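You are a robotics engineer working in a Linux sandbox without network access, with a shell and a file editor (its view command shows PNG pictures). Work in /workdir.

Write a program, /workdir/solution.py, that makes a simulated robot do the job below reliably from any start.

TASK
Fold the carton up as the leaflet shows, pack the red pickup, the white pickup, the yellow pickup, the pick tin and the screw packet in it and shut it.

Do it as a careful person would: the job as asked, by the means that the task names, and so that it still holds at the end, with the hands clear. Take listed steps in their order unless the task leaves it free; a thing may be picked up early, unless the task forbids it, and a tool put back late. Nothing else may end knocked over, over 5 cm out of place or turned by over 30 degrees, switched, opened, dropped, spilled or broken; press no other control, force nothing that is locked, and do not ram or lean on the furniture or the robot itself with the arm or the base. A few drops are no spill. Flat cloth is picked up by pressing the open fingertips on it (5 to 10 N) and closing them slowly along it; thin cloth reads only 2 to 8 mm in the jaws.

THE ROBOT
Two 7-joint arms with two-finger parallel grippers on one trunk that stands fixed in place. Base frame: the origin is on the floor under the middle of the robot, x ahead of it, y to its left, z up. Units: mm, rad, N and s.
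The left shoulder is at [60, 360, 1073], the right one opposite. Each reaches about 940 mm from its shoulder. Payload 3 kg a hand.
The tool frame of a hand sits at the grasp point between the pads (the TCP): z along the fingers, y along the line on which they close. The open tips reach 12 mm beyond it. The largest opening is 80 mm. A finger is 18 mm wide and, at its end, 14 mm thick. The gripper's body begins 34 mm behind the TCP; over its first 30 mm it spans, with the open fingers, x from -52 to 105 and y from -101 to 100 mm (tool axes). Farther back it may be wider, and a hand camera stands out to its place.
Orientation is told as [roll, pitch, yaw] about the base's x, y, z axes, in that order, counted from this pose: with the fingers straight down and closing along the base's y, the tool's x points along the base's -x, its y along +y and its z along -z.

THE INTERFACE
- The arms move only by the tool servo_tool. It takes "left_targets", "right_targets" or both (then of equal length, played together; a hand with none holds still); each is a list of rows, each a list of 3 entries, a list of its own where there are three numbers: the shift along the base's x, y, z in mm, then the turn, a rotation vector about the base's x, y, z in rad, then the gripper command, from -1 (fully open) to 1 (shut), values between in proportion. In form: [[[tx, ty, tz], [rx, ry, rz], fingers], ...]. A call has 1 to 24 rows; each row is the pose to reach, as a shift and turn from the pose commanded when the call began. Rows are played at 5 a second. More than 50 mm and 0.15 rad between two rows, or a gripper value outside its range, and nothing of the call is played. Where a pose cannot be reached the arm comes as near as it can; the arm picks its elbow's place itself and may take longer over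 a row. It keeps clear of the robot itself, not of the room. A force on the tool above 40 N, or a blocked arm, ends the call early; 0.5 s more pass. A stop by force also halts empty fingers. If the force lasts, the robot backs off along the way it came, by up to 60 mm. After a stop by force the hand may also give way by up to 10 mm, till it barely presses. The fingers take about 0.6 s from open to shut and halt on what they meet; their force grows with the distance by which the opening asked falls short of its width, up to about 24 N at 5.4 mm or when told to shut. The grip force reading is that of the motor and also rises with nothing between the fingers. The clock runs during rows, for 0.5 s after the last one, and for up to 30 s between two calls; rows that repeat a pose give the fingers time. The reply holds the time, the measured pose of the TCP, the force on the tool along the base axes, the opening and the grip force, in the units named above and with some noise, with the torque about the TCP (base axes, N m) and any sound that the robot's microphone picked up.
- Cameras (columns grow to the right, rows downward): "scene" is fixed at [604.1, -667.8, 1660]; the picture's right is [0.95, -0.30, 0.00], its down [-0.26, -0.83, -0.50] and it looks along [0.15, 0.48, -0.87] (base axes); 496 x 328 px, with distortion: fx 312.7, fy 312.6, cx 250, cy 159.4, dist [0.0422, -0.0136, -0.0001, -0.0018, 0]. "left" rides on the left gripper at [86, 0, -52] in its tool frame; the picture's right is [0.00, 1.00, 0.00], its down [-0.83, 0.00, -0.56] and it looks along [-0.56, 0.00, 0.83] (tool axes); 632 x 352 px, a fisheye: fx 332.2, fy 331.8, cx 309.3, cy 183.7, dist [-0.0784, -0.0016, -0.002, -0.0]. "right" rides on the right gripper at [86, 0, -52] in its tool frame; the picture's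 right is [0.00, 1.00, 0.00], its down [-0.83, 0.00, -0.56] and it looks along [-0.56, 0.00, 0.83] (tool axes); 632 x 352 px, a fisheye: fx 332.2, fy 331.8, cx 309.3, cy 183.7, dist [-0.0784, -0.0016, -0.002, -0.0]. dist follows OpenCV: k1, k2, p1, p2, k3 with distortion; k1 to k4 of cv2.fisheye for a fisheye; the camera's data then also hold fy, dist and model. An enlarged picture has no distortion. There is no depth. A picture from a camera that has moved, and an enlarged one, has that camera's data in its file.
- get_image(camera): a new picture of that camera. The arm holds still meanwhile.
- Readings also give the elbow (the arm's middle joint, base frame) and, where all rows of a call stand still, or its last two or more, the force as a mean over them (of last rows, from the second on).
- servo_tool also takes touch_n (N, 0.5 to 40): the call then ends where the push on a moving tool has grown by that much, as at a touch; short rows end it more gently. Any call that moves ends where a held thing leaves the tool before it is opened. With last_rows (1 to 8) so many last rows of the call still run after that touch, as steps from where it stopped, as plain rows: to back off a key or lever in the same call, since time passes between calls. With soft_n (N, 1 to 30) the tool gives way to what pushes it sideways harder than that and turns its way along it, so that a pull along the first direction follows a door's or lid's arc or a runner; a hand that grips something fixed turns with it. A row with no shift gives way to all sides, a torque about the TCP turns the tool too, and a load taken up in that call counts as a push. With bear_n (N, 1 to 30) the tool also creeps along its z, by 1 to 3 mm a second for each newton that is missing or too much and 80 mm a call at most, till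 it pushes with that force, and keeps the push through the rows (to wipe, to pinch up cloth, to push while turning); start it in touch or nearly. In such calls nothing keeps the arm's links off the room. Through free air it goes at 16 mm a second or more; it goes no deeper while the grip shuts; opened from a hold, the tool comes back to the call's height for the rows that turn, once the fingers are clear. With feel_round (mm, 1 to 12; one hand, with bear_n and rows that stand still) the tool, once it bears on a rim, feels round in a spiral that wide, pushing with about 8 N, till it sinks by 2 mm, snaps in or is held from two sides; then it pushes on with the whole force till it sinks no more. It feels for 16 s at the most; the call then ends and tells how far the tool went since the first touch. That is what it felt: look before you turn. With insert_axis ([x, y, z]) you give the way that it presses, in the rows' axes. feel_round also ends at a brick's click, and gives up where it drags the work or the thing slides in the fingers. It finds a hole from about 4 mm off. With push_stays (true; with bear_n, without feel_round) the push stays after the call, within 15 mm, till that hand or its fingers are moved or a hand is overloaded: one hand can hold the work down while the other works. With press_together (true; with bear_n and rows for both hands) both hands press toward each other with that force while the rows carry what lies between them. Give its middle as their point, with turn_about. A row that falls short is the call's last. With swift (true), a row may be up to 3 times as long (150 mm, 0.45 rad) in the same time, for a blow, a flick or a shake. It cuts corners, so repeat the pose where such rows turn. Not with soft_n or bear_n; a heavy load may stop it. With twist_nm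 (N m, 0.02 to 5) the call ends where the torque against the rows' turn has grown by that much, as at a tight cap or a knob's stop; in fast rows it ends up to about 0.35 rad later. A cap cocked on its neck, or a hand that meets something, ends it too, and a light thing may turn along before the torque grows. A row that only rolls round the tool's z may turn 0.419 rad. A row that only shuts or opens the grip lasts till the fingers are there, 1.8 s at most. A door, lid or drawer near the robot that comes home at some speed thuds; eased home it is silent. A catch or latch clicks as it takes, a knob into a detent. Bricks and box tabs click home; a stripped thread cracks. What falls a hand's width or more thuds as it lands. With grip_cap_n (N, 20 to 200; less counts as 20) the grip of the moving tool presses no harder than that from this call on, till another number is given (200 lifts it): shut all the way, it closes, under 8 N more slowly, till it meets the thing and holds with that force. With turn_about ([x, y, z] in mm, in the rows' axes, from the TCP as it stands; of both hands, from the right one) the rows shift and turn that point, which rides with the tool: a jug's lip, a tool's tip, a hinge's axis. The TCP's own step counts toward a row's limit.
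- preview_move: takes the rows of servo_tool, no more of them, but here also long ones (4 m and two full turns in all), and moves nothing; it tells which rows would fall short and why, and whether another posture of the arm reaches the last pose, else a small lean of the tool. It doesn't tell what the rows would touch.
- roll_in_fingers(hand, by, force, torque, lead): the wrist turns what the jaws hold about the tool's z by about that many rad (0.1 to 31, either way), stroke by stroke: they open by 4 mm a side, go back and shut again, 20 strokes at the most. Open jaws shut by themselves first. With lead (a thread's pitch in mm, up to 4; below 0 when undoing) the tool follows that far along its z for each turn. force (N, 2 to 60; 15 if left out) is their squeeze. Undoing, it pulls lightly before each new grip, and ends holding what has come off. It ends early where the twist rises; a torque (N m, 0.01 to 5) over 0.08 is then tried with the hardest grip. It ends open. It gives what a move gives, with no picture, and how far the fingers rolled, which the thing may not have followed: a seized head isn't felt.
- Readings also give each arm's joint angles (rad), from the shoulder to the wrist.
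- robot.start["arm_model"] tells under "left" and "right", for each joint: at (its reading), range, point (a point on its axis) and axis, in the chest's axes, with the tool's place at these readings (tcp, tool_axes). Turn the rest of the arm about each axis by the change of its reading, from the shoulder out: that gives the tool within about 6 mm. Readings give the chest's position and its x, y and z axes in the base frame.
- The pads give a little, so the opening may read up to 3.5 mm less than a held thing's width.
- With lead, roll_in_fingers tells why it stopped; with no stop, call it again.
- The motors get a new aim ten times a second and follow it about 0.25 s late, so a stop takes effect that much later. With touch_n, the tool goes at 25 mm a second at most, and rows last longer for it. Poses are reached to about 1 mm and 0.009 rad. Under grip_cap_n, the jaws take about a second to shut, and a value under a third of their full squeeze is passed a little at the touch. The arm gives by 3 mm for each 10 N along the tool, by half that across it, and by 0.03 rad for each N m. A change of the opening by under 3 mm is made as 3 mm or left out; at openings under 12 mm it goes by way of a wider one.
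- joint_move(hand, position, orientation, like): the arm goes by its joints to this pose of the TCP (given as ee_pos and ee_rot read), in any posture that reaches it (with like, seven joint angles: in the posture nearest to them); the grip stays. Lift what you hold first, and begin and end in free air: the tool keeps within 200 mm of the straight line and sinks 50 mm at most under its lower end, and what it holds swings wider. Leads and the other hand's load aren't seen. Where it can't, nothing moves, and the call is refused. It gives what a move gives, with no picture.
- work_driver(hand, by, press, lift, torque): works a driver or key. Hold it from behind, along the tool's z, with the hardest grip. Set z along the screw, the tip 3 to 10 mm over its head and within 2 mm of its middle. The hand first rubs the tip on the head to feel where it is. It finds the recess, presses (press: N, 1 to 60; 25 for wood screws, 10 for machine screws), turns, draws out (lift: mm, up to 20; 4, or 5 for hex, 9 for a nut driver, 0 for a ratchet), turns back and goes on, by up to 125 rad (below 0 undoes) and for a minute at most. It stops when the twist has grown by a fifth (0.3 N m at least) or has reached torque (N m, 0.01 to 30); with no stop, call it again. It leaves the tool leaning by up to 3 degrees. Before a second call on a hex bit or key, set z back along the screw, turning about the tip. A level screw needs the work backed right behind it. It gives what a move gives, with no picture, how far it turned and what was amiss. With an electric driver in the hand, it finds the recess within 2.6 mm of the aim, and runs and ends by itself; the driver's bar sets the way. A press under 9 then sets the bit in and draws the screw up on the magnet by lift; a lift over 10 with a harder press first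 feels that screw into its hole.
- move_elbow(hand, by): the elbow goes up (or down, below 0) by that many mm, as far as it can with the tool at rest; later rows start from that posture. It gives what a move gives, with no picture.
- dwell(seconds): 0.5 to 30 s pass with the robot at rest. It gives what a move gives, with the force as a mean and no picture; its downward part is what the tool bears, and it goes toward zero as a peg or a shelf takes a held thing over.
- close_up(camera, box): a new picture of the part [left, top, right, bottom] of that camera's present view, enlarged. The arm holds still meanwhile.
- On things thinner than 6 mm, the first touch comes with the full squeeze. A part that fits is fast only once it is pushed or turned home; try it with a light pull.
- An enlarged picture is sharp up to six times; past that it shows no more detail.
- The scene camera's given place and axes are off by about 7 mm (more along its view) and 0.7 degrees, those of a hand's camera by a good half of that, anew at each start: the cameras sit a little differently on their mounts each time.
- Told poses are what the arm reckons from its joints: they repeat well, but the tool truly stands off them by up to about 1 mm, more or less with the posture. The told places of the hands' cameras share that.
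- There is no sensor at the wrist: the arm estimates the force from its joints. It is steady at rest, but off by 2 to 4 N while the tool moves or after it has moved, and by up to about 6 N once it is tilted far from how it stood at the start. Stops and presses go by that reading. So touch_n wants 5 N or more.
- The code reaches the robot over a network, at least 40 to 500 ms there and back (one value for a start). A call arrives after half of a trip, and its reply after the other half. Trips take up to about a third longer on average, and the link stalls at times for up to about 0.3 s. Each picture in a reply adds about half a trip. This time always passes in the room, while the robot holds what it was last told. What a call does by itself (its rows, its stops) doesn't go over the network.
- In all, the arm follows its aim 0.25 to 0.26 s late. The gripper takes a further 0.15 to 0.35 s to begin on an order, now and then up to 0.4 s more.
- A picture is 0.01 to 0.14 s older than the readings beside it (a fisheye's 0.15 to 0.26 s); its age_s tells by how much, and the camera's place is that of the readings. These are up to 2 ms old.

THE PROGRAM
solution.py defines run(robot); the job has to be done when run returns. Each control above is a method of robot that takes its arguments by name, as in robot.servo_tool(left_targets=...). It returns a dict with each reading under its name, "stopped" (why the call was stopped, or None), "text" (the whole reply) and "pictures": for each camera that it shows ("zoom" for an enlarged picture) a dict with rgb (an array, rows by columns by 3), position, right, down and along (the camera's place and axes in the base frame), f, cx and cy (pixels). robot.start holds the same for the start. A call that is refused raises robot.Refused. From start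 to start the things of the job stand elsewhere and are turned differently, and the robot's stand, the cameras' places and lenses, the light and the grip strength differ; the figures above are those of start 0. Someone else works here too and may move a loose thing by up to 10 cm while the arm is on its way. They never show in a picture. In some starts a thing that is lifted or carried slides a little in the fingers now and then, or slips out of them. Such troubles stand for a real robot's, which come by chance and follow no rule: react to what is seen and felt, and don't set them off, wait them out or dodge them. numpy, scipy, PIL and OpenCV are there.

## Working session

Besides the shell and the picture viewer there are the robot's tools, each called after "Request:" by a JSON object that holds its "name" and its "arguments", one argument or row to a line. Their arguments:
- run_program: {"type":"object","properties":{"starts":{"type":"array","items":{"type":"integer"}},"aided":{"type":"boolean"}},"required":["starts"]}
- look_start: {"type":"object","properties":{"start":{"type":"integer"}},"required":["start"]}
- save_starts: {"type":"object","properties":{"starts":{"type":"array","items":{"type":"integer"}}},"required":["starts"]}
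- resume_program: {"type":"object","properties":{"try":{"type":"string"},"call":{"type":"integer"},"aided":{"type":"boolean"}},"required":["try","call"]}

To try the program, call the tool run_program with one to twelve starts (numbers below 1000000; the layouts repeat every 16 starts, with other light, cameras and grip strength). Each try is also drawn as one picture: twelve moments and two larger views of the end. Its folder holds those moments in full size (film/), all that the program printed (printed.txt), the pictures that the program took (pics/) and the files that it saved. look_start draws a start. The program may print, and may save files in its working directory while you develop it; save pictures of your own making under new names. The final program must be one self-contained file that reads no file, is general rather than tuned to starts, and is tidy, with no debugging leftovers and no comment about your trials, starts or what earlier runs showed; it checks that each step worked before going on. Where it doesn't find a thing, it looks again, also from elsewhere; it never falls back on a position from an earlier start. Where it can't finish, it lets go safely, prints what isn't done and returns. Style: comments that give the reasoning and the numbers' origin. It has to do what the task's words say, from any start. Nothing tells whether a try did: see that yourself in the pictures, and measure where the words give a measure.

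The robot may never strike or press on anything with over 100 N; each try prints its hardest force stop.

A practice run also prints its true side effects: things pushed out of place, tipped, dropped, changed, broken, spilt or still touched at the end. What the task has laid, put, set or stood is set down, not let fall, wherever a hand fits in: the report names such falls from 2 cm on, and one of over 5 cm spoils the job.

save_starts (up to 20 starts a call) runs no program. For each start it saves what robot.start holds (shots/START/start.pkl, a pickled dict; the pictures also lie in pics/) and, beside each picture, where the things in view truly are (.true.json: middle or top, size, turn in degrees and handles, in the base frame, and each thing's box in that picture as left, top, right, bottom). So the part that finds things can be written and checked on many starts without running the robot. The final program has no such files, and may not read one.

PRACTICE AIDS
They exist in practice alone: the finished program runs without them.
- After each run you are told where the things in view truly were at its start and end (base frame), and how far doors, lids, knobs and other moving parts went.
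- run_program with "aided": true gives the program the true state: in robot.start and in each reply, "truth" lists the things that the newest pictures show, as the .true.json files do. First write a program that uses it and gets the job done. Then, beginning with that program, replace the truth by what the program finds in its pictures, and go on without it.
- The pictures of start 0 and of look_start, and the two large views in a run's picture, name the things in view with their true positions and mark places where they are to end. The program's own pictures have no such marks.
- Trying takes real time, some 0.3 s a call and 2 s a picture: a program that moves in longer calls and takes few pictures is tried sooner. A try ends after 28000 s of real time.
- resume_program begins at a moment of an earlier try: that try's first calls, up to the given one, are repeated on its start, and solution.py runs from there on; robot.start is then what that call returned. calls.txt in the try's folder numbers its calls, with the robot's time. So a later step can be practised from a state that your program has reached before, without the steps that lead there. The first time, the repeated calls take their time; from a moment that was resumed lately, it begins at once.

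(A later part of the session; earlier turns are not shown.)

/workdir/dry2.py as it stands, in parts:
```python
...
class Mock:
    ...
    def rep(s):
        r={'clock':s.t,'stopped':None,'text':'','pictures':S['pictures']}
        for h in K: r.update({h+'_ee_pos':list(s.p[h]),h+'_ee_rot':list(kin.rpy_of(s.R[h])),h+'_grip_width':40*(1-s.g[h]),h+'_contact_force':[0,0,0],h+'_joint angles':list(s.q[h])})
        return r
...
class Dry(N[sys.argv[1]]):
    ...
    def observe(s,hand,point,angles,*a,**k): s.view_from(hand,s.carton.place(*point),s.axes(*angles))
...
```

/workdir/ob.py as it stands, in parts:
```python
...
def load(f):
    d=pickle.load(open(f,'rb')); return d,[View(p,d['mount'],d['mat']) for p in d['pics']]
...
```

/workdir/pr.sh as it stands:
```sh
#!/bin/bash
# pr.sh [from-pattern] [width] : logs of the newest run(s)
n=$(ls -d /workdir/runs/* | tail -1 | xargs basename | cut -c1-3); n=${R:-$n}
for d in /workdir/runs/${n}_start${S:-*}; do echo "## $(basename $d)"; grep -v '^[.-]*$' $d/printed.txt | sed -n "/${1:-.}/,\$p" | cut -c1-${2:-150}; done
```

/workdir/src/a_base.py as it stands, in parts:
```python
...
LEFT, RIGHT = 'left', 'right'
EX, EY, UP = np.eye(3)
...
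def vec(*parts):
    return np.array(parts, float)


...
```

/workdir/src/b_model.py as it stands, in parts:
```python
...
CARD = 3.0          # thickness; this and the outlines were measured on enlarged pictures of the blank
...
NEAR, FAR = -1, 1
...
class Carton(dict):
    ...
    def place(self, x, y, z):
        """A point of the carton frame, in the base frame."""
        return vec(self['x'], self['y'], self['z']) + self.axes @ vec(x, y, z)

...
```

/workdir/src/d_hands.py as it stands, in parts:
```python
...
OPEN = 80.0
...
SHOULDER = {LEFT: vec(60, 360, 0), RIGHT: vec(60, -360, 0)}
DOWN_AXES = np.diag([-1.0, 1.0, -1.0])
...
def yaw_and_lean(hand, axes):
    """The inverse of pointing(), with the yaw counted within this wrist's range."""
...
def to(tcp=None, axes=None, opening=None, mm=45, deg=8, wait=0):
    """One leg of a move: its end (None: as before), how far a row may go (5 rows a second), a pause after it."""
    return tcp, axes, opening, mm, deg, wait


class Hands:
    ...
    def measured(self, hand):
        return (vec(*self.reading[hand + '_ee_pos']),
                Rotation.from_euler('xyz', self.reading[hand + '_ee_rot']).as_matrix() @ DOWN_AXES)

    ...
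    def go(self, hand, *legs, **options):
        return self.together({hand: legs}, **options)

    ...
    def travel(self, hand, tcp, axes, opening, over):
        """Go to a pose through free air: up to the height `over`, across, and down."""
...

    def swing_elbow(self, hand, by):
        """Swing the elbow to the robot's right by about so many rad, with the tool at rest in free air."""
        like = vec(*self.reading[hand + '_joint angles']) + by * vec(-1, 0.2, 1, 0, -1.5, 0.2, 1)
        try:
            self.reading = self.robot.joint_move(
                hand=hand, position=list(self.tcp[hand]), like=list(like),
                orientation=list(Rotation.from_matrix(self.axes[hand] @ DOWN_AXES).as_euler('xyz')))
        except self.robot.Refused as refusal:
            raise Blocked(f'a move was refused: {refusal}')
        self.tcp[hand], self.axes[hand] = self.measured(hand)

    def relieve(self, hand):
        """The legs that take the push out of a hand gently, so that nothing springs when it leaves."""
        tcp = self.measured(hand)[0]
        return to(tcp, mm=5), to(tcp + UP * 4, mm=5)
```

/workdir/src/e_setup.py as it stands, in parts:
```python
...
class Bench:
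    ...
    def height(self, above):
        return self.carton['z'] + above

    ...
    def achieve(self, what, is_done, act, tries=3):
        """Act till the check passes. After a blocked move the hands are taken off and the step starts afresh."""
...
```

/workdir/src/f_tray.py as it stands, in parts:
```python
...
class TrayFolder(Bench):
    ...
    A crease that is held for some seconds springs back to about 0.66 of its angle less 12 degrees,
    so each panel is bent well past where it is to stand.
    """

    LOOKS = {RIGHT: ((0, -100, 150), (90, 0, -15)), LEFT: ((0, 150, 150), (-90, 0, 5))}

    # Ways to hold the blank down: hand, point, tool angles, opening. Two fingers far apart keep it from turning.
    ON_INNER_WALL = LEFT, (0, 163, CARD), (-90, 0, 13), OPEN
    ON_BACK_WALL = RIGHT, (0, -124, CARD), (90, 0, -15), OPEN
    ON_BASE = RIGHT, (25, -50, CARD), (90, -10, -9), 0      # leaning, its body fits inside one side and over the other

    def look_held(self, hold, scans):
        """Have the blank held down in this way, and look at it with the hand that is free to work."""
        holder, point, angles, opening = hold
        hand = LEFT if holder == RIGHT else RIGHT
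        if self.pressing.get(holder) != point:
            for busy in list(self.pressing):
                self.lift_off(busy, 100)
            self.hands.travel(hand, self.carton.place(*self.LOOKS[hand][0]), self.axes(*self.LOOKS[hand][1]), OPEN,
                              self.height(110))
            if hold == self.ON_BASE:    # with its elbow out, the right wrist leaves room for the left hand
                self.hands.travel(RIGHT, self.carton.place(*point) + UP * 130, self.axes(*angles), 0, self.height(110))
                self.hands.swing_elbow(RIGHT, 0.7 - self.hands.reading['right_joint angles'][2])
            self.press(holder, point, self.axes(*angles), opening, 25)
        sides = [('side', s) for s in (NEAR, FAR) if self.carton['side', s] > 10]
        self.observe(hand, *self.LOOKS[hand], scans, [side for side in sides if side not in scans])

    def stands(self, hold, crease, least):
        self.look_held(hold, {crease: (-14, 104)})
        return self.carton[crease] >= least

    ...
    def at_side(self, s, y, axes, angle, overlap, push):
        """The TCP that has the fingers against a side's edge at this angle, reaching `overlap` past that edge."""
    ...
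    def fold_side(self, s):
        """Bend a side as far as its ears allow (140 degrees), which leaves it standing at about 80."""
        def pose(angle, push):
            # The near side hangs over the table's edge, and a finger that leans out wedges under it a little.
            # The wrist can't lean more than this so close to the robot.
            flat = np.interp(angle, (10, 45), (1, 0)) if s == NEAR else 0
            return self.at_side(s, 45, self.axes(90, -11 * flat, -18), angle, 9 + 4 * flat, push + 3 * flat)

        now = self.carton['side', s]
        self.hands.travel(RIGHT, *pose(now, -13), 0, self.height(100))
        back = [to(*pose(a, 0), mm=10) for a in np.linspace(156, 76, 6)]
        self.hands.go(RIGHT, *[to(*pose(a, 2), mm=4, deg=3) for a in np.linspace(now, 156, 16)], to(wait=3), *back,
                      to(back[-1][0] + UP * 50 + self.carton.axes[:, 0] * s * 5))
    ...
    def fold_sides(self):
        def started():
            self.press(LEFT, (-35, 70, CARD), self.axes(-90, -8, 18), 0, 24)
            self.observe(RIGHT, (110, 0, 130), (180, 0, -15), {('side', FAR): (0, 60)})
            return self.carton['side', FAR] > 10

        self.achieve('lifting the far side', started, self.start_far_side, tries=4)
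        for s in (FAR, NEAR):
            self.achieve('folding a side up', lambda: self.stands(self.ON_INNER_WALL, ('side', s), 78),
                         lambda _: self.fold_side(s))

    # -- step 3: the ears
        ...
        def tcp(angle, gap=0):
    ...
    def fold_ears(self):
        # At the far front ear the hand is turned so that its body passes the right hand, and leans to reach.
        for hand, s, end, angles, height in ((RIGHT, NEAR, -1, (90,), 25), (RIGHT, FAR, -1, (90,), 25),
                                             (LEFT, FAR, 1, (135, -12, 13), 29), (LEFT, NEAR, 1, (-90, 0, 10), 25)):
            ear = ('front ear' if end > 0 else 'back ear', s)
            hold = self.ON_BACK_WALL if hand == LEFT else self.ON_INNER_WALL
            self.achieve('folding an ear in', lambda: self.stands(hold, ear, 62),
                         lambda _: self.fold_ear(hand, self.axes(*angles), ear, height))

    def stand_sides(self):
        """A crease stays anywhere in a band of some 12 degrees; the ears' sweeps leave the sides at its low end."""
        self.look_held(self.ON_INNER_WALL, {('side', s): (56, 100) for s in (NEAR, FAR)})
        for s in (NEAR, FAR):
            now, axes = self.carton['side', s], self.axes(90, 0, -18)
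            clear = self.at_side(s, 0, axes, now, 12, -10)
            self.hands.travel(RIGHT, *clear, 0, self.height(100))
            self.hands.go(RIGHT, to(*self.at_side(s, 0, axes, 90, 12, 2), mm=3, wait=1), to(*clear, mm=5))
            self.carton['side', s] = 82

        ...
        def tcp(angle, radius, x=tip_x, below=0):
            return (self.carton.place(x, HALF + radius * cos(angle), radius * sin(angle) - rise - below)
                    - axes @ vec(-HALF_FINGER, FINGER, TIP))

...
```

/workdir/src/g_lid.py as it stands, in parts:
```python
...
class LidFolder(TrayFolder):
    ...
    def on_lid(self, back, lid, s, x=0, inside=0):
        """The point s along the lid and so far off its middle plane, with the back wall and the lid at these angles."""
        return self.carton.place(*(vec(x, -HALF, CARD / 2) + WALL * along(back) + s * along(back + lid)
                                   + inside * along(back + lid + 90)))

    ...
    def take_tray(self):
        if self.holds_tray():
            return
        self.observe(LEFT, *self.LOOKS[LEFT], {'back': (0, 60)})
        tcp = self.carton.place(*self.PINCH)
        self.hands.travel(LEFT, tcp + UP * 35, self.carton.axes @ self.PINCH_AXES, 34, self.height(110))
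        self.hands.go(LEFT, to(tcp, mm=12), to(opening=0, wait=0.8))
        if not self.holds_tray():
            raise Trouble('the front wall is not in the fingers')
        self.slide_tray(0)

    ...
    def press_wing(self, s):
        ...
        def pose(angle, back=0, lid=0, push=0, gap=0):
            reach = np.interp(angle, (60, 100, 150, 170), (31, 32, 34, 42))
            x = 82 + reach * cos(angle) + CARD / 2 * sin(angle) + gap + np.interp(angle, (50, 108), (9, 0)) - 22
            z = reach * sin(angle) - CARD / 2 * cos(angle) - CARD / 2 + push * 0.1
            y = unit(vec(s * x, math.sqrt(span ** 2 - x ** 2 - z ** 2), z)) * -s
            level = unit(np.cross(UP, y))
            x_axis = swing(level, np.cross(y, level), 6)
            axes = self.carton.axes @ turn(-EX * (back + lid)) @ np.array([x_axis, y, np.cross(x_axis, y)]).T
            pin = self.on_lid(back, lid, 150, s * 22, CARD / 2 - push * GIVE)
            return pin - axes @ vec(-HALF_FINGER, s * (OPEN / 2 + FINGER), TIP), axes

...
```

```bash
cd /workdir; cat dry2.py dry_hooks.py; R=076 ./pr.sh . 150 | head -220
```

```text
"""dry2.py CLASS "stages" x y yaw room : kinematic dry run of the new program (vision returns what is expected)"""
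import sys,glob,pickle,numpy as np
import coll,kin
src=''.join(open(f).read() for f in sorted(glob.glob('/workdir/src/[a-x]_*.py'))); N={}; exec(compile(src,'sol','exec'),N); globals().update(N)
S=pickle.load(open('/workdir/shots/15/start.pkl','rb')); K={LEFT:kin.KL,RIGHT:kin.KR}
class Mock:
    class Refused(Exception): pass
    def __init__(s):
        s.p={h:vec(*S[h+'_ee_pos']) for h in K}; s.R={h:DOWN_AXES for h in K}; s.g={h:-1 for h in K}; s.q={h:np.array(S[h+'_joint angles']) for h in K}; s.t=0; s.n=0; s.start=s.rep(); s.said=set()
    def rep(s):
        r={'clock':s.t,'stopped':None,'text':'','pictures':S['pictures']}
        for h in K: r.update({h+'_ee_pos':list(s.p[h]),h+'_ee_rot':list(kin.rpy_of(s.R[h])),h+'_grip_width':40*(1-s.g[h]),h+'_contact_force':[0,0,0],h+'_joint angles':list(s.q[h])})
        return r
    def say(s,kind,msg):
        import traceback
        w=[f.name for f in traceback.extract_stack() if f.filename=='sol' and f.name not in('go','together','achieve','<lambda>','view_from')]; k=(kind,tuple(w[-3:]))
        if k not in s.said: s.said.add(k); print(' ','/'.join(w[-3:]),kind,msg)
    def servo_tool(s,**kw):
        s.n+=1; rows={h:kw[h+'_targets'] for h in K if h+'_targets' in kw}; p0,R0=dict(s.p),dict(s.R); worst=(99,); err=0; n=len(next(iter(rows.values()))); assert 0<n<=24
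        for i in range(n):
            for h in rows:
                d,a,s.g[h]=rows[h][i]; p,R=p0[h]+d,kin.rv(a)@R0[h]; assert np.linalg.norm(p-s.p[h])<50 and np.linalg.norm(between(s.R[h],R))<.15; s.p[h],s.R[h]=p,R
                s.q[h],e=K[h].ik(p,R,s.q[h],12)
                m=np.minimum(s.q[h]-K[h].rng[:,0],K[h].rng[:,1]-s.q[h])
                if (m.min()<.12 or s.q[h][3]<.75) and e<1.5: s.say('limit',f'{h} q{m.argmin()+1 if m.min()<.12 else 4} {p.round()} {yaw_and_lean(h,R).round()} {s.q[h].round(1)}')
                if e>err: err,eh=e,(h,p.round(),yaw_and_lean(h,R).round(),s.q[h].round(1))
            if i%3==0 or i==n-1: worst=min(worst,coll.clear(s.q[LEFT],40*(1-s.g[LEFT]),s.q[RIGHT],40*(1-s.g[RIGHT])))
        s.t+=n*.2+.8
        if err>1.5: s.say('short',f'{err:.0f} {eh}')
        if worst[0]<int(__import__('os').environ.get('CL',22)): s.say('clear',f'{worst} L{s.p[LEFT].round()} R{s.p[RIGHT].round()}')
        return s.rep()
    def __getattr__(s,n): return lambda **kw:s.rep()
class Dry(N[sys.argv[1]]):
    def report(s,*a,**k): pass
    def view(s,h): return None
    def observe(s,hand,point,angles,*a,**k): s.view_from(hand,s.carton.place(*point),s.axes(*angles))
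exec(open('/workdir/dry_hooks.py').read())
m=Mock(); j=Dry(m); x,y,yaw,room=map(float,sys.argv[3:7]); j.carton=Carton.flat(x,y,740,yaw); j.front=Carton.flat(531,0,740,0); j.room=room
j.hands.lag=lambda h:vec(0,0,10)
j.park(LEFT)
for n in sys.argv[2].split():
    if n=='tray': j.carton.update({k:89 for k in CREASES if k not in('back','lid','flap') and k[0]!='wing'}); continue
    getattr(j,n)()
print('dry',m.n,'calls',round(m.t),'s',[round(v) for v in j.on_table()])
N['fit_carton']=lambda v,c,*a,**k:(c,1)
def _ach(s,what,is_done,act,tries=3):
    if 'laying' in what: return N['Bench'].achieve(s,what,is_done,act,tries)
    is_done(); r=act(0)
    c=s.carton
    if 'far side' in what: c['side',FAR]=20
    elif 'side up' in what: c['side',FAR if c['side',FAR]<70 else NEAR]=80
    elif 'lifting the front' in what: c.update(front=26,top=8,inner=3)
    for f in HOOKS: f(s,what)
    is_done()
HOOKS=[]
Dry.achieve=_ach
Dry.holds_tray=lambda s:s.hands.opening[LEFT]==0
## 076_start0
== survey call 0 t0
   touch e[0 0 3] F[-1 -1 8] w0 d 1 0 1
   z 740.37 front 531 -0.3 room 23 [1.5, 5.5, -3.1, -0.2, -0.1, 0.1]
== lay_blank call 17 t36
  see20 r q1.00 711 -218 10.6 err 0.2 0.3 -0.4
  see25 r q0.99 668 -224 8.8 err 0.6 1.0 -0.2
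  see30 r q0.93 653 -224 0.6 err 0.8 0.4 -0.4
  see35 r q0.94 594 -223 -0.4 err 0.9 1.0 -0.4
== calibrate_left call 35 t75
   [-2.9, -4.0, -5.8, -0.0, 0.1, -0.1]
== board call 45 t94
== fold_sides call 54 t106
  see59 r q0.73 593 -223 -0.5 err -0.0 1.2 -0.5 Sf1/-0
  see65 r q0.72 591 -224 -0.7 err -0.4 0.9 0.3 Sf24/25
  see72 r q0.88 591 -224 -0.7 err -0.2 1.4 0.3 Sf25/25
  see79 r q0.81 591 -224 -0.8 err -0.2 0.6 0.2 Sf84/82
  see82 r q0.81 591 -225 -0.8 err -0.4 0.1 0.2 Sn-1/0 Sf83/82
  see89 r q0.81 596 -224 0.4 err -0.0 -0.2 -0.6 Sn83/82 Sf84/82
== fold_ears call 89 t199
  see92 r q0.83 596 -224 0.4 err 0.1 -0.2 -0.6 BEn-4/-6 Sn83/82 Sf84/82
  see99 r q0.84 596 -224 0.5 err 0.0 0.1 -0.5 BEn83/85 Sn79/78 Sf83/82
  see102 r q0.85 596 -224 0.4 err -0.1 0.4 -0.6 BEf-4/-4 Sn79/78 Sf83/82
  see109 r q0.86 595 -224 0.2 err 0.3 -0.1 0.2 BEf82/83 Sn79/78 Sf77/75
  see116 l q0.83 595 -225 0.3 err -0.2 -0.6 0.3 FEf-4/-4 Sn79/78 Sf76/75
  see123 l q0.89 595 -225 0.3 err 0.1 -0.6 0.3 FEf78/78 Sn79/78 Sf75/73
  see126 l q0.93 595 -225 0.3 err 0.1 -0.5 0.3 FEn-7/-5 Sn80/78 Sf75/73
  see133 l q0.85 595 -225 0.3 err -0.0 -0.6 0.3 FEn79/79 Sn75/73 Sf75/73
== stand_sides call 133 t307
  see140 r q0.99 595 -225 0.4 err 0.2 0.0 0.4 Sn76/73 Sf74/73
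== fold_front call 144 t336
  see153 l q0.83 594 -225 0.1 err -0.6 -0.2 0.1 FR1/-0 TO-2/-0 IN-1/0 Sn83/82 Sf83/82
  see160 l q0.81 595 -225 -0.2 err -1.1 0.0 -0.2 FR30/31 TO3/1 IN1/1 Sn82/79 Sf80/79
   curl e[-0 1 -1] F[-1 5 0] w40 FR94 TO11 IN9 Sn79 Sf77 FEn108 FEf107 d 1 -0 0
   77 e[0 -1 4] F[-2 2 7] w40 FR94 TO26 IN13 Sn79 Sf77 FEn108 FEf106 d 1 -0 0
   66 e[0 -2 5] F[-2 -1 8] w40 FR92 TO42 IN13 Sn79 Sf78 FEn102 FEf102 d 1 -0 0
   57 e[-0 -2 5] F[-1 -2 8] w39 FR88 TO62 IN14 Sn79 Sf81 FEn99 FEf100 d 1 -0 0
   49 e[0 -3 8] F[-2 -2 11] w39 FR86 TO73 IN14 Sn79 Sf84 FEn99 FEf99 d 1 -0 0
   pivot e[0 -1 1] F[0 0 3] w40 FR91 TO77 IN10 Sn87 Sf86 FEn101 FEf101 d 0 -2 1
   43 e[0 -1 6] F[-4 4 13] w39 FR91 TO82 IN14 Sn89 Sf89 FEn102 FEf102 d 0 -2 1
   35 e[0 -1 3] F[-0 1 4] w40 FR91 TO97 IN23 Sn90 Sf90 FEn92 FEf92 d 1 -2 1
   28 e[0 -2 3] F[-1 0 6] w33 FR90 TO98 IN30 Sn90 Sf90 FEn91 FEf90 d 0 -0 0
   STOP stopped in row 3 (left hand): the held thing left the tool; the commanded pose is now the measured one
   22 e[1 -1 4] F[-3 1 7] w27 FR90 TO98 IN45 Sn90 Sf90 FEn90 FEf90 d 0 -0 0
   14 e[1 -0 2] F[-1 -1 5] w27 FR90 TO98 IN54 Sn90 Sf90 FEn90 FEf90 d 0 1 0
   shut e[1 -2 4] F[-2 -2 7] w22 FR89 TO93 IN67 Sn90 Sf90 FEn90 FEf90 d 0 4 0
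   rock -7 e[1 -1 3] F[-2 0 8] w14 FR90 TO71 IN101 Sn88 Sf88 FEn91 FEf91 d 0 1 0
   rock 5 e[1 -0 3] F[-1 -0 5] w9 FR90 TO71 IN110 Sn88 Sf88 FEn90 FEf90 d 0 -0 0
   press e[1 -1 13] F[-8 7 25] w9 FR90 TO73 IN107 Sn88 Sf88 FEn90 FEf90 d 0 -0 0
   NOTE heard: click, click
   press more e[1 -2 13] F[-7 6 25] w14 FR90 TO88 IN91 Sn89 Sf89 FEn90 FEf90 d 0 -0 0
  see186 l q0.91 594 -224 -0.3 err -1.1 0.5 -0.3 FR79/89 TO95/88 IN93/91
== fold_back call 186 t433
  see189 l q0.77 594 -224 -0.4 err -1.1 0.9 -0.4 BA1/0
  see195 r q0.72 629 -131 -0.5 err -0.8 0.1 0.5 BEn84/84
  see201 r q0.56 629 -131 -0.2 err -0.5 -0.8 -0.2 BEn93/94
  see204 r q0.57 630 -130 -0.3 err -0.3 -0.3 -0.3 BEf81/83
  see210 r q0.54 628 -132 0.4 err -2.5 -0.7 0.4 BEf93/95
  see214 r q0.78 629 -131 0.0 err -0.7 0.2 0.0 BA-0/0
   tilt e[-1 1 1] F[2 -0 0] w0 BA0 LI0 FL0 d 1 7 -0
   under e[-0 1 0] F[2 0 -2] w0 BA38 LI-1 FL0 d 1 6 -0
   level e[0 1 -0] F[2 1 -2] w0 BA18 LI13 FL2 d 1 -0 -0
   wound 219 ['right'] L[0.83 0.83 -0.22 1.66 0.14 0.56 0.58] R[-1.05 0.76 1.25 2.07 0.11 0.71 -1.59]
   up e[-0 0 0] F[2 1 1] w0 BA90 LI10 FL2 d 1 -0 -0
   wound 221 [] L[0.83 0.83 -0.22 1.66 0.14 0.56 0.58] R[-1.21 0.96 1.00 1.89 -0.04 0.92 -1.88]
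  see226 r q0.79 630 -130 -0.0 err -0.3 0.7 -0.0 BA37/38
== start_wings call 226 t529
  see230 r q0.74 629 -130 -22.1 err -1.4 1.3 -0.1 BA35/42 Wf-1/0
   grip e[-0 1 1] F[2 -0 -0] w3 BA42 LI-0 Wf-1 d 1 -1 0
   turned e[-0 1 1] F[3 -1 -1] w3 BA38 LI-3 Wf109 d 0 -1 -1
  see239 r q0.77 629 -130 -22.2 err -1.0 1.2 -0.2 BA36/38 Wf59/58
  see243 r q0.88 630 -130 19.3 err 0.2 0.1 0.3 BA35/55 Wn1/-0
   grip e[-1 1 0] F[2 1 1] w3 BA55 LI-3 Wn1 d -0 -0 -0
   turned e[-1 0 0] F[0 1 -0] w3 BA36 LI-1 Wn109 d -0 -0 -0
  see253 r q0.87 630 -130 19.3 err 0.4 0.3 0.3 BA35/36 Wn59/58
== fold_wings call 253 t604
  see257 r q0.89 630 -130 19.3 err -0.3 1.0 0.3 BA35/36 Wn59/58
   pinned e[-0 1 6] F[-5 1 13] w78 BA2 LI-2 Wn58 d 0 -1 -0
   90 e[1 0 6] F[-0 -3 13] w79 BA0 LI-0 Wn94 d 0 -1 -0
   120 e[2 -0 6] F[-0 -1 11] w80 BA0 LI-0 Wn124 d 0 -1 -0
   150 e[2 0 6] F[3 -3 12] w80 BA0 LI-0 Wn154 d 0 -1 -0
   170 e[1 -0 7] F[0 -2 12] w80 BA0 LI-0 Wn171 d 0 -1 -0
  see271 r q0.92 630 -131 19.4 err -0.1 0.2 0.4 BA1/1 Wn100/99
  see275 r q0.85 629 -131 -0.2 err -1.3 -0.9 -0.2 BA3/1 Wf57/58
Traceback (most recent call last):
  File "solution.py", line 1355, in run
    j=dev(Try)(robot); j.stages("survey lay_blank calibrate_left board fold_sides fold_ears stand_sides fold_front fold_back start_wings fold_wings fo
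                       ~~~~~~~~^^^^^^^^^^^^^^^^^^^^^^^^^^^^^^^^^^^^^^^^^^^^^^^^^^^^^^^^^^^^^^^^^^^^^^^^^^^^^^^^^^^^^^^^^^^^^^^^^^^^^^^^^^^^^^^^^^^^^^^
  File "solution.py", line 1348, in stages
    try: getattr(s,n)()
         ~~~~~~~~~~~~^^
  File "solution.py", line 1248, in fold_wings
    self.achieve('folding a wing in', lambda: self.lid_part_stands(('wing', s), 89, yaw, -20 * s, 40),
    ~~~~~~~~~~~~^^^^^^^^^^^^^^^^^^^^^^^^^^^^^^^^^^^^^^^^^^^^^^^^^^^^^^^^^^^^^^^^^^^^^^^^^^^^^^^^^^^^^^
  File "solution.py", line 658, in achieve
    act(attempt)
    ~~~^^^^^^^^^
  File "solution.py", line 1249, in <lambda>
    lambda _: self.press_wing(s))
              ~~~~~~~~~~~~~~~^^^
  File "solution.py", line 1211, in press_wing
    to(*pose(now, push=16, gap=4), mm=2))
        ~~~~^^^^^^^^^^^^^^^^^^^^^
  File "solution.py", line 1200, in pose
    y = unit(vec(s * x, math.sqrt(span ** 2 - x ** 2 - z ** 2), z)) * -s
                        ~~~~~~~~~^^^^^^^^^^^^^^^^^^^^^^^^^^^^^
ValueError: math domain error
## 076_start10
== survey call 0 t0
   touch e[0 1 3] F[-3 -1 6] w0 d 0 -0 1
   z 740.37 front 533 -0.3 room 15 [1.8, 2.0, 8.5, 0.2, 0.6, 0.1]
== lay_blank call 17 t34
  see20 r q0.99 724 -226 -10.6 err 0.3 1.1 -0.6
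  see25 r q0.93 681 -218 -9.5 err -0.0 1.4 -0.5
  see30 r q0.95 644 -218 -1.6 err 0.7 0.9 -0.6
  see35 r q0.92 594 -217 -0.6 err 0.3 1.4 -0.6
== calibrate_left call 35 t72
   [0.8, -0.3, 2.7, -0.1, -0.6, 0.1]
== board call 45 t90
== fold_sides call 54 t102
  see59 r q0.74 594 -217 -0.7 err -0.5 1.4 -0.7 Sf2/0
  see65 r q0.75 591 -217 -0.8 err -0.7 1.6 0.2 Sf24/24
  see72 r q0.94 592 -216 -0.7 err -0.5 1.8 0.3 Sf24/24
  see79 r q0.86 592 -217 -0.8 err 0.9 1.0 0.2 Sf84/82
  see82 r q0.84 591 -217 -0.9 err -0.1 1.0 0.1 Sn-2/0 Sf83/82
   wound 84 ['right'] L[0.37 0.85 0.29 1.75 -0.06 0.43 -0.97] R[1.68 0.91 -1.20 2.44 1.65 1.05 -2.28]
  see89 r q0.77 596 -217 0.3 err -0.0 1.0 0.3 Sn83/82 Sf83/82
== fold_ears call 89 t193
  see92 r q0.79 596 -217 0.3 err -0.4 1.3 0.3 BEn-5/-5 Sn83/82 Sf84/82
  see99 r q0.82 597 -217 0.6 err 0.2 1.3 -0.4 BEn85/88 Sn78/77 Sf84/82
  see102 r q0.81 597 -217 0.7 err -0.0 1.2 -0.3 BEf-2/-4 Sn78/77 Sf84/82
  see109 r q0.82 596 -217 0.4 err -0.1 0.2 0.4 BEf82/84 Sn79/77 Sf77/75
   wound 113 [] L[0.42 0.61 0.27 1.72 -0.12 0.78 -0.84] R[1.05 1.07 -1.07 2.09 1.51 1.13 -2.51]
  see116 l q0.81 596 -217 0.3 err 1.2 0.2 0.3 FEf-3/-3 Sn79/77 Sf77/75
  see123 l q0.84 596 -217 0.3 err 0.7 1.3 0.3 FEf77/78 Sn79/77 Sf75/72
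  see126 l q0.86 596 -217 0.3 err 0.6 1.3 0.3 FEn-5/-5 Sn79/77 Sf75/72
  see133 l q0.88 596 -217 0.3 err 0.8 1.1 0.3 FEn78/78 Sn75/73 Sf75/72
== stand_sides call 133 t300
   wound 134 ['right'] L[0.41 0.61 0.28 1.71 -0.13 0.78 -0.84] R[1.18 0.94 -1.29 2.15 1.33 1.22 -2.42]
  see140 r q0.96 595 -217 0.5 err -0.6 1.0 0.5 Sn76/73 Sf74/72
   wound 143 [] L[0.37 0.85 0.29 1.75 -0.05 0.43 -0.97] R[0.96 1.19 -1.06 1.61 1.45 1.24 -2.14]
== fold_front call 144 t328
   NOTE left hand short: row 3 (row 3: the arm would meet the other arm; short by 9.0 mm and 0.035 rad) L[0.21 0.66 0.50 1.74 -0.29 0.76 -0.74] R[0.96
   wound 147 ['right'] L[0.21 0.66 0.50 1.74 -0.29 0.75 -0.74] R[1.00 1.07 -1.18 1.65 1.35 1.34 -2.11]
   wound 152 [] L[0.24 0.65 0.49 1.71 -0.30 0.80 -0.72] R[-0.96 1.11 1.05 2.08 -1.41 0.70 -0.62]
  see156 l q0.76 596 -217 0.0 err 1.0 -0.0 0.0 FR-2/-0 TO1/-0 IN-2/0 Sn83/82 Sf85/82
  see163 l q0.71 596 -216 -0.4 err -0.4 1.3 -0.4 FR26/28 TO2/1 IN2/1 Sn81/79 Sf80/79
   curl e[-0 0 -1] F[1 3 1] w40 FR94 TO11 IN9 Sn79 Sf77 FEn106 FEf106 d 0 -1 0
   77 e[0 -2 4] F[0 2 7] w40 FR94 TO25 IN13 Sn79 Sf77 FEn107 FEf107 d 0 -1 0
   66 e[-0 -3 5] F[0 -1 8] w40 FR93 TO38 IN13 Sn79 Sf77 FEn102 FEf102 d 0 -1 0
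   57 e[0 -2 5] F[0 -2 7] w40 FR88 TO60 IN14 Sn79 Sf81 FEn100 FEf100 d 0 -1 0
   49 e[0 -3 7] F[1 -2 11] w40 FR86 TO72 IN13 Sn79 Sf84 FEn100 FEf100 d 0 -1 0
   wound 173 ['right'] L[0.56 0.89 0.28 1.52 -0.42 0.52 -0.52] R[-1.31 0.96 1.33 2.23 -1.17 0.80 -0.85]
   pivot e[1 -2 2] F[3 0 4] w40 FR90 TO76 IN11 Sn86 Sf86 FEn104 FEf104 d 0 -3 0
   43 e[0 -2 7] F[-3 5 14] w40 FR91 TO82 IN13 Sn89 Sf89 FEn103 FEf103 d 0 -3 1
   35 e[1 -2 11] F[-7 6 21] w39 FR91 TO79 IN25 Sn90 Sf90 FEn103 FEf103 d 0 -4 0
   28 e[1 -2 4] F[1 -0 7] w34 FR91 TO99 IN32 Sn91 Sf91 FEn92 FEf92 d 0 -2 0
   22 e[1 -2 5] F[-2 4 8] w27 FR90 TO99 IN43 Sn91 Sf91 FEn91 FEf91 d -1 -0 0
   14 e[1 -2 3] F[-0 2 7] w27 FR90 TO98 IN53 Sn91 Sf91 FEn90 FEf90 d -1 -0 0
   shut e[1 -3 5] F[0 1 9] w16 FR90 TO77 IN90 Sn89 Sf89 FEn90 FEf90 d -1 1 0
   rock -7 e[1 -2 4] F[-3 1 8] w9 FR90 TO73 IN108 Sn88 Sf88 FEn90 FEf90 d -2 -2 -1
   press e[1 -2 14] F[-9 8 26] w9 FR90 TO72 IN108 Sn88 Sf88 FEn90 FEf90 d -1 -2 0
   NOTE heard: click, click
   press more e[1 -4 12] F[-6 3 23] w13 FR90 TO88 IN91 Sn89 Sf89 FEn90 FEf90 d -1 -2 0
  see187 l q0.86 594 -215 -0.6 err -0.0 2.1 -0.6 FR78/89 TO95/88 IN93/91
== fold_back call 187 t432
  see190 l q0.80 595 -215 -1.0 err 0.6 2.1 -1.0 BA2/0
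  see196 r q0.68 629 -130 -0.7 err -0.3 1.0 -0.7 BEn86/87
   wound 198 [] L[0.67 0.81 -0.05 1.66 -0.08 0.56 0.70] R[-0.97 1.13 1.08 2.24 -1.27 0.65 -0.58]
   wound 199 ['right'] L[0.67 0.81 -0.05 1.66 -0.08 0.56 0.70] R[-1.22 1.06 1.24 2.34 -1.13 0.74 -0.74]
  see202 r q0.55 629 -130 -0.7 err -0.4 0.6 -0.7 BEn89/96
  see205 r q0.53 629 -130 -0.6 err -0.5 0.5 -0.6 BEf81/83
   wound 207 [] L[0.67 0.82 -0.05 1.66 -0.08 0.56 0.70] R[-0.71 1.30 1.08 1.68 -1.05 0.85 -0.88]
   wound 208 ['right'] L[0.67 0.82 -0.05 1.66 -0.08 0.56 0.70] R[-0.87 1.23 1.18 1.75 -1.00 0.94 -0.95]
  see211 r q0.53 626 -131 -0.0 err -3.1 -0.4 1.0 BEf92/94
  see215 r q0.76 628 -131 -0.2 err -0.8 0.1 -0.2 BA0/0
   tilt e[-0 -0 -0] F[-1 -1 2] w0 BA0 LI-0 FL0 d 1 5 0
   under e[0 0 0] F[-1 -2 2] w0 BA38 LI-1 FL0 d 1 6 0
   level e[0 0 -0] F[-1 -3 2] w0 BA17 LI13 FL2 d 1 -0 0
   up e[-0 -1 -0] F[0 -2 2] w0 BA90 LI10 FL2 d 1 -0 0
  see227 r q0.77 629 -130 -0.2 err -0.1 0.8 -0.2 BA37/38
== start_wings call 227 t525
  see231 r q0.78 629 -129 -22.1 err -0.1 1.6 -0.1 BA35/42 Wf-1/0
   wound 232 [] L[0.55 0.89 0.07 1.52 -0.13 0.60 0.30] R[-1.21 1.13 1.06 1.68 -0.00 1.23 -0.10]
   grip e[0 0 -0] F[0 -2 2] w2 BA42 LI-0 Wf-1 d 0 -2 0
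   wound 234 ['right'] L[0.55 0.89 0.07 1.53 -0.13 0.59 0.30] R[-1.38 0.91 1.16 2.33 -0.93 0.33 -1.04]
   turned e[0 0 0] F[0 -1 2] w2 BA37 LI-1 Wf109 d 0 -2 0
  see240 r q0.76 629 -130 -22.3 err -0.3 1.4 -0.3 BA35/37 Wf58/58
  see244 r q0.90 629 -130 19.2 err 0.3 1.4 0.2 BA35/54 Wn1/-0
   grip e[0 0 -0] F[0 -1 2] w2 BA54 LI-1 Wn1 d -1 -1 -0
   wound 247 [] L[0.80 0.78 -0.15 1.72 -0.02 0.57 1.06] R[-0.73 0.68 0.69 1.82 0.01 1.15 1.42]
   turned e[-0 0 -0] F[-0 -1 2] w2 BA35 LI-1 Wn110 d -1 -1 -0
   wound 249 ['right'] L[0.81 0.78 -0.15 1.72 -0.02 0.57 1.07] R[-1.29 0.60 1.10 2.16 0.12 0.81 0.46]
  see254 r q0.92 629 -130 19.6 err 0.4 1.3 -0.4 BA35/35 Wn59/58
== fold_wings call 254 t597
  see258 r q0.85 629 -129 19.6 err 0.1 2.0 -0.4 BA34/35 Wn60/58
   wound 259 [] L[0.81 0.78 -0.15 1.72 -0.02 0.57 1.07] R[-0.56 0.67 0.92 1.87 -1.14 1.48 -0.78]
   pinned e[1 0 6] F[-5 -2 14] w79 BA1 LI-2 Wn58 d -0 -2 0
   90 e[3 -0 6] F[-1 -2 11] w80 BA0 LI-0 Wn93 d -0 -2 0
   120 e[3 -1 5] F[-2 -2 12] w80 BA0 LI-0 Wn123 d -0 -2 0
   150 e[3 -1 6] F[-1 -2 12] w80 BA0 LI-0 Wn153 d -0 -2 0
   170 e[2 -0 7] F[-2 -2 15] w80 BA0 LI-0 Wn171 d -0 -2 0
   wound 270 ['right'] L[0.81 0.78 -0.15 1.72 -0.02 0.57 1.07] R[-0.74 0.68 1.14 1.72 -1.01 1.29 -1.22]
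  see272 r q0.94 630 -130 19.7 err 0.6 0.6 -0.3 BA1/1 Wn101/99
  see276 r q0.83 629 -131 -0.1 err -0.5 -0.3 -0.1 BA3/1 Wf57/58
   wound 277 [] L[0.68 0.81 -0.05 1.66 -0.08 0.56 0.70] R[-0.96 0.83 0.91 1.99 -1.33 0.67 -0.87]
   pinned e[0 0 6] F[-2 2 14] w80 BA1 LI-2 Wf58 d 0 0 0
   90 e[0 0 6] F[-1 -1 14] w80 BA0 LI-0 Wf91 d 0 0 0
   120 e[1 -0 6] F[-1 -1 13] w80 BA0 LI-0 Wf120 d 0 0 0
   150 e[1 -0 6] F[-1 -2 15] w80 BA0 LI-0 Wf151 d 0 0 0
   170 e[1 -0 7] F[-2 -2 16] w80 BA0 LI-0 Wf171 d 0 0 0
   wound 287 ['right'] L[0.68 0.81 -0.05 1.66 -0.08 0.56 0.70] R[-1.04 0.38 1.31 2.06 -0.76 1.21 -0.93]
  see289 r q0.80 629 -131 -0.1 err -0.3 -0.3 -0.1 BA1/2 Wf99/98
== fold_flap call 289 t676
```

```bash
cd /workdir; nproc; python - <<'E'
import re
def sub(f,a,b,n=1):
    s=open(f).read(); assert s.count(a)>=1,(f,a); s=s.replace(a,b) if n==0 else s.replace(a,b,n); open(f,'w').write(s)
g='src/g_lid.py'
sub(g,"(9, 0)) - 22","(9, 0)) - 25")
sub(g,"math.sqrt(span ** 2 - x ** 2 - z ** 2)","math.sqrt(max(span ** 2 - x ** 2 - z ** 2, 20 ** 2))")
sub(g,"self.on_lid(back, lid, 150, s * 22,","self.on_lid(back, lid, 154, s * 25,")
d='src/d_hands.py'
s=open(d).read(); a=s.index("    def swing_elbow"); b=s.index("    def relieve")
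s=s[:a]+'''    def set_elbow(self, hand, swivel):
        """Swing the elbow till the third joint reads about this (rad), with the tool at rest in free air.

        Left to itself the elbow drifts over many moves, till a joint is at its stop or the arm is in the way.
        """
        if abs(self.reading[hand + '_joint angles'][2] - swivel) < 0.3:
            return
        side, (x, y, _) = 1 if hand == RIGHT else -1, self.tcp[hand] - SHOULDER[hand]
        heading, yaw = math.atan2(y, x), math.radians(yaw_and_lean(hand, self.axes[hand])[0])
        # A posture with the elbow straight up, and how the arm's model has the joints change as it swings.
        like = (vec(side * heading, 0.7, 0, 1.8, 0, 0.7, side * (heading - yaw))
                + swivel * vec(-1.1, 0.3, 1, 0.2, -1.3, 0.2, 0.8))
        try:
            self.reading = self.robot.joint_move(
                hand=hand, position=list(self.tcp[hand]), like=list(like),
                orientation=list(Rotation.from_matrix(self.axes[hand] @ DOWN_AXES).as_euler('xyz')))
        except self.robot.Refused:
            return      # the posture that it has will have to do
        self.tcp[hand], self.axes[hand] = self.measured(hand)

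'''+s[b:]
open(d,'w').write(s)
f='src/f_tray.py'
sub(f,"    ON_BACK_WALL = RIGHT, (0, -124, CARD), (90, 0, -15), OPEN\n","    ON_LID = RIGHT, (0, -158, CARD), (90, 0, -12), OPEN\n")
sub(f,"""            if hold == self.ON_BASE:    # with its elbow out, the right wrist leaves room for the left hand
                self.hands.travel(RIGHT, self.carton.place(*point) + UP * 130, self.axes(*angles), 0, self.height(110))
                self.hands.swing_elbow(RIGHT, 0.7 - self.hands.reading['right_joint angles'][2])
""","""            self.hands.travel(holder, self.carton.place(*point) + UP * 130, self.axes(*angles), opening,
                              self.height(110))
            # With its elbow out, the right wrist leaves room for the left hand beside it.
            self.hands.set_elbow(RIGHT, 0.7 if hold == self.ON_BASE else 0.1)
""")
sub(f,"""            # The near side hangs over the table's edge, and a finger that leans out wedges under it a little.
            # The wrist can't lean more than this so close to the robot.
            flat = np.interp(angle, (10, 45), (1, 0)) if s == NEAR else 0
            return self.at_side(s, 45, self.axes(90, -11 * flat, -18), angle, 9 + 4 * flat, push + 3 * flat)

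        now = self.carton['side', s]
        self.hands.travel(RIGHT, *pose(now, -13), 0, self.height(100))
        back = [to(*pose(a, 0), mm=10) for a in np.linspace(156, 76, 6)]
        self.hands.go(RIGHT, *[""","""            if s == FAR:
                return self.at_side(s, 45, self.axes(90, 0, -18), angle, 9, push)
            # The near side hangs over the table's edge, and a finger that leans out wedges under it.
            flat = np.interp(angle, (10, 45), (1, 0))
            return self.at_side(s, 0, self.axes(-90, -16 * flat, 10), angle, 9 + 4 * flat, push + 3 * flat)

        hand, now = RIGHT if s == FAR else LEFT, self.carton['side', s]
        self.hands.travel(hand, *pose(now, -13), 0, self.height(100))
        back = [to(*pose(a, 0), mm=10) for a in np.linspace(156, 76, 6)]
        self.hands.go(hand, *[""")
sub(f,"""        for s in (FAR, NEAR):
            self.achieve('folding a side up', lambda: self.stands(self.ON_INNER_WALL, ('side', s), 78),
                         lambda _: self.fold_side(s))
""","""        for s, hold in ((FAR, self.ON_INNER_WALL), (NEAR, self.ON_LID)):
            self.achieve('folding a side up', lambda: self.stands(hold, ('side', s), 78), lambda _: self.fold_side(s))
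""")
sub(f,"""((RIGHT, NEAR, -1, (90,), 25), (RIGHT, FAR, -1, (90,), 25),
                                             (LEFT, FAR, 1, (135, -12, 13), 29), (LEFT, NEAR, 1, (-90, 0, 10), 25)):""",
"""((LEFT, FAR, 1, (135, -12, 13), 29), (LEFT, NEAR, 1, (-90, 0, 10), 25),
                                             (RIGHT, NEAR, -1, (90,), 25), (RIGHT, FAR, -1, (90,), 25)):""")
sub(f,"self.ON_BACK_WALL if hand","self.ON_LID if hand")
sub(f,"""        for s in (NEAR, FAR):
            now, axes = self.carton['side', s], self.axes(90, 0, -18)
            clear = self.at_side(s, 0, axes, now, 12, -10)
            self.hands.travel(RIGHT, *clear, 0, self.height(100))
            self.hands.go(RIGHT, to(*self.at_side(s, 0, axes, 90, 12, 2),""","""        for s, y, axes in ((NEAR, -30, self.axes(90, 4, -6)), (FAR, 0, self.axes(90, 0, -18))):
            clear = self.at_side(s, y, axes, self.carton['side', s], 12, -10)
            self.hands.travel(RIGHT, *clear, 0, self.height(100))
            self.hands.go(RIGHT, to(*self.at_side(s, y, axes, 90, 12, 2),""")
sub(g,"""        self.observe(LEFT, *self.LOOKS[LEFT], {'back': (0, 60)})
""","""        self.hands.set_elbow(RIGHT, 0.1)
        self.observe(LEFT, *self.LOOKS[LEFT], {'back': (0, 60)})
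""")
s=open('dry2.py').read()
s=s.replace("    def __getattr__","""    def joint_move(s,hand,position,orientation,like):
        s.q[hand],e=K[hand].ik(s.p[hand],s.R[hand],np.array(like),40); print('   elbow',hand,s.q[hand].round(1),round(e,1)); return s.rep()
    def __getattr__""")
open('dry2.py','w').write(s)
E
./dr LidFolder "fold_sides fold_ears stand_sides fold_front fold_back start_wings fold_wings fold_flap" "593 -295 0 -72" "593 -168 0 70" | cut -c1-200
```

```text
2
  fold_sides/start_far_side clear (17, 'body', 'box') L[ 567. -227.  745.] R[ 727. -223.  769.]
  fold_sides/fold_side clear (18, 'wrist', 'wrist') L[ 530. -302.  771.] R[ 589. -446.  742.]
   elbow right [-0.1  0.3  0.1  2.3  0.3  0.4 -1.9] 0.1
  fold_front/roll_front clear (-11, 'box', 'wrist') L[ 582. -196.  848.] R[ 625. -338.  744.]
  fold_front/roll_front/lift_off clear (-64, 'wrist', 'wrist') L[ 581. -258.  812.] R[ 625. -338.  764.]
dry 190 calls 548 s [98, -177, 0]
  fold_sides/start_far_side clear (12, 'wrist', 'wrist') L[ 567. -100.  745.] R[727. -96. 769.]
   elbow right [ 0.1  0.3  0.1  2.3  0.2  0.3 -1.5] 0.0
  fold_front/roll_front clear (19, 'box', 'wrist') L[582. -69. 848.] R[ 625. -212.  744.]
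  fold_front/roll_front/lift_off clear (-26, 'wrist', 'wrist') L[ 581. -131.  812.] R[ 625. -212.  764.]
dry 190 calls 546 s [98, -130, 0]
```

```bash
cd /workdir; python - <<'E'
import json,glob,numpy as np
for i in range(16):
    f=sorted(glob.glob(f'shots/{i}/pics/*scene*.true.json'))
    T=json.load(open(f[0])); T=T if isinstance(T,list) else T.get('things',T)
    if i==0: print([ (t['name'],t.get('size')) for t in T if not t['name'].startswith('carton ')])
    print(i,*[f"{t['name'][:3]}({t['centre'][0]:.0f},{t['centre'][1]:.0f},{t['yaw']:.0f})" for t in T if 'centre' in t and not t['name'].startswith('carton')])
E
```

```text
[('carton', [173.0, 173.0, 3.0]), ('red pickup', [80.0, 20.0, 17.0]), ('white pickup', [80.0, 20.0, 17.0]), ('yellow pickup', [80.0, 20.0, 17.0]), ('pick tin', [47.0, 47.0, 16.0]), ('screw packet', [52.0, 36.0, 16.0]), ('grey t-shirt', None)]Traceback (most recent call last):
  File "<stdin>", line 6, in <module>
KeyError: 'yaw'
```

```bash
cd /workdir; sed -i "s/- swivel) < 0.3:/- swivel) < 0.15:/" src/d_hands.py; ./dr LidFolder "fold_sides fold_ears stand_sides fold_front" "593 -295 0 -72" "593 -168 0 70" | cut -c1-200;  python - <<'E'
import json,glob,numpy as np
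for i in range(16):
    f=sorted(glob.glob(f'shots/{i}/pics/*scene*.true.json'))
    T=json.load(open(f[0])); T=T if isinstance(T,list) else T.get('things',T)
    if i==0: print([t for t in T if not t['name'].startswith('carton')][4:])
    print(i,*[f"{t['name'][:3]}({t['centre'][0]:.0f},{t['centre'][1]:.0f},{t.get('yaw',0):.0f})" for t in T if 'centre' in t and not t['name'].startswith('carton')])
E
```

```text
  fold_sides/start_far_side clear (17, 'body', 'box') L[ 567. -227.  745.] R[ 727. -223.  769.]
  fold_sides/fold_side clear (18, 'wrist', 'wrist') L[ 530. -302.  771.] R[ 589. -446.  742.]
   elbow right [-0.1  0.3  0.1  2.3  0.3  0.4 -1.9] 0.1
  fold_front/roll_front clear (-11, 'box', 'wrist') L[ 582. -196.  848.] R[ 625. -338.  744.]
  fold_front/roll_front/lift_off clear (-64, 'wrist', 'wrist') L[ 581. -258.  812.] R[ 625. -338.  764.]
dry 97 calls 278 s [62, -295, 0]
  fold_sides/start_far_side clear (12, 'wrist', 'wrist') L[ 567. -100.  745.] R[727. -96. 769.]
   elbow right [ 0.1  0.3  0.1  2.3  0.2  0.3 -1.5] 0.0
  fold_front/roll_front clear (19, 'box', 'wrist') L[582. -69. 848.] R[ 625. -212.  744.]
  fold_front/roll_front/lift_off clear (-26, 'wrist', 'wrist') L[ 581. -131.  812.] R[ 625. -212.  764.]
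dry 97 calls 277 s [62, -168, 0]
[{'name': 'screw packet', 'centre': [698.0, 64.0, 757.0], 'size': [52.0, 36.0, 16.0], 'yaw': -94.0, 'tilt': 0, 'foot_top_z': [749.0, 765.0], 'box': [209, 103, 221, 118]}, {'name': 'grey t-shirt', 'centre': [715.0, 356.0, 781.0], 'corners': [[701.0, 243.0, 769.0], [855.0, 354.0, 742.0], [720.0, 475.0, 747.0], [575.0, 398.0, 752.0]], 'top_z': 881.0, 'own_corners': [[579.0, 400.0, 742.0], [715.0, 374.0, 741.0], [629.0, 279.0, 743.0], [645.0, 434.0, 741.0]], 'lies_open': 0.13, 'neck': [854.0, 347.0, 749.0], 'box': [166, 19, 236, 78]}]
0 red(886,119,-84) whi(829,109,-93) yel(771,100,-86) pic(696,144,-78) scr(698,64,-94) gre(715,356,0)
1 red(874,105,-84) whi(816,95,-93) yel(759,86,-86) pic(683,130,-78) scr(686,50,-94) gre(765,306,0) pac(769,92,-88)
2 red(610,202,90) whi(668,206,81) yel(726,210,88) pic(797,158,96) scr(803,238,80) gre(715,456,0) pac(715,204,86)
3 red(619,231,77) whi(677,221,68) yel(734,211,75) pic(791,145,83) scr(815,222,67) pac(722,209,73) gre(715,456,0)
4 red(822,235,-70) whi(768,212,-79) yel(714,188,-72) pic(630,213,-64) scr(652,136,-80)
5 red(826,85,-105) whi(769,97,-114) yel(711,108,-107) pic(656,176,-99) scr(630,100,-115) gre(715,356,0) pac(724,110,-109)
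6 red(822,212,-70) whi(769,189,-79) yel(715,165,-72) pic(631,190,-64) scr(653,113,-80)
7 red(820,141,-87) whi(762,134,-96) yel(704,127,-89) pic(631,175,-81) scr(629,95,-97) gre(715,356,0)
8 red(840,157,-94) whi(781,157,-103) yel(723,157,-96) pic(656,213,-88) scr(645,133,-104) gre(715,456,0)
9 red(820,116,-74) whi(765,96,-83) yel(710,77,-76) pic(628,107,-68) scr(644,28,-84) gre(715,356,0) pac(720,85,-78)
10 red(694,89,105) whi(749,108,96) yel(805,126,103) pic(886,95,111) scr(871,173,95) gre(715,356,0) pac(795,118,101)
11 red(610,125,77) whi(668,116,68) yel(725,106,75) pic(782,40,83) scr(806,117,67) gre(715,356,0) pac(713,104,73)
12 red(678,94,94) whi(736,102,85) yel(794,109,92) pic(868,63,100) scr(868,143,84)
13 red(832,117,-81) whi(775,104,-90) yel(717,91,-83) pic(640,131,-75) scr(647,51,-91) gre(715,356,0) pac(728,98,-85)
14 red(594,105,90) whi(653,109,81) yel(711,113,88) pic(782,62,96) scr(787,142,80) gre(715,356,0) pac(700,108,86)
15 red(829,22,-86) whi(771,15,-95) yel(713,7,-88) pic(640,54,-80) scr(639,-26,-96) gre(715,306,0) pac(724,13,-90)
```

```bash
cd /workdir; grep -n "def ik" -A22 kin.py; sed -i "s/print('   elbow',hand,/print('   elbow',hand,np.round(like,1),/" dry2.py; ./dr LidFolder "fold_sides fold_ears stand_sides fold_front" "593 -295 0 -72" | cut -c1-200
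```

```text
15:    def ik(s,p,R,q=None,n=80,q3=.1):
16-        q=s.q0.copy() if q is None else np.array(q,float)
17-        for _ in range(n):
18-            x,Q,P,A=s.fk(q); E=R@Q.T
19-            e=np.r_[p-x,300*Rot.from_matrix(E).as_rotvec()]
20-            if np.linalg.norm(e)<.3 and abs(q[2]-q3)<.05: break
21-            J=np.vstack([np.cross(A,x-P).T,300*A.T])
22-            J=np.vstack([J,[0,0,15,0,0,0,0]]); dq=np.linalg.solve(J.T@J+30*np.eye(7),J.T@np.r_[e,15*(q3-q[2])]); dq*=min(1,.3/np.abs(dq).max())
23-            q=np.clip(q+dq,s.rng[:,0]+.02,s.rng[:,1]-.02)
24-        return q,np.linalg.norm(e)
25-d=pickle.load(open('/workdir/shots/0/start.pkl','rb'))
26-KL=Kin(d['arm_model']['left']); KR=Kin(d['arm_model']['right'])
27-if __name__=='__main__':
28-    for tilt in (0,15,30,45,60):
29-        out=[]
30-        for az in (-45,):
31-          dv=np.array([math.cos(math.radians(az)),math.sin(math.radians(az)),0])
32-          R=Rz(az)@Ry(-tilt)@R0
33-          best=0;q=None
34-          for r in range(700,1000,10):
35-            q,e=KL.ik(np.array([60,360,755.])+r*dv,R,q)
36-            if e<1: best=r; qq=q
37-          print(tilt,best,qq.round(2))
  fold_sides/start_far_side clear (17, 'body', 'box') L[ 567. -227.  745.] R[ 727. -223.  769.]
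  fold_sides/fold_side clear (18, 'wrist', 'wrist') L[ 530. -302.  771.] R[ 589. -446.  742.]
   elbow right [-0.7  0.9  0.7  1.9 -0.9  0.8 -1. ] [-0.1  0.3  0.1  2.3  0.3  0.4 -1.9] 0.1
  fold_front/roll_front clear (-11, 'box', 'wrist') L[ 582. -196.  848.] R[ 625. -338.  744.]
  fold_front/roll_front/lift_off clear (-64, 'wrist', 'wrist') L[ 581. -258.  812.] R[ 625. -338.  764.]
dry 97 calls 278 s [62, -295, 0]
```

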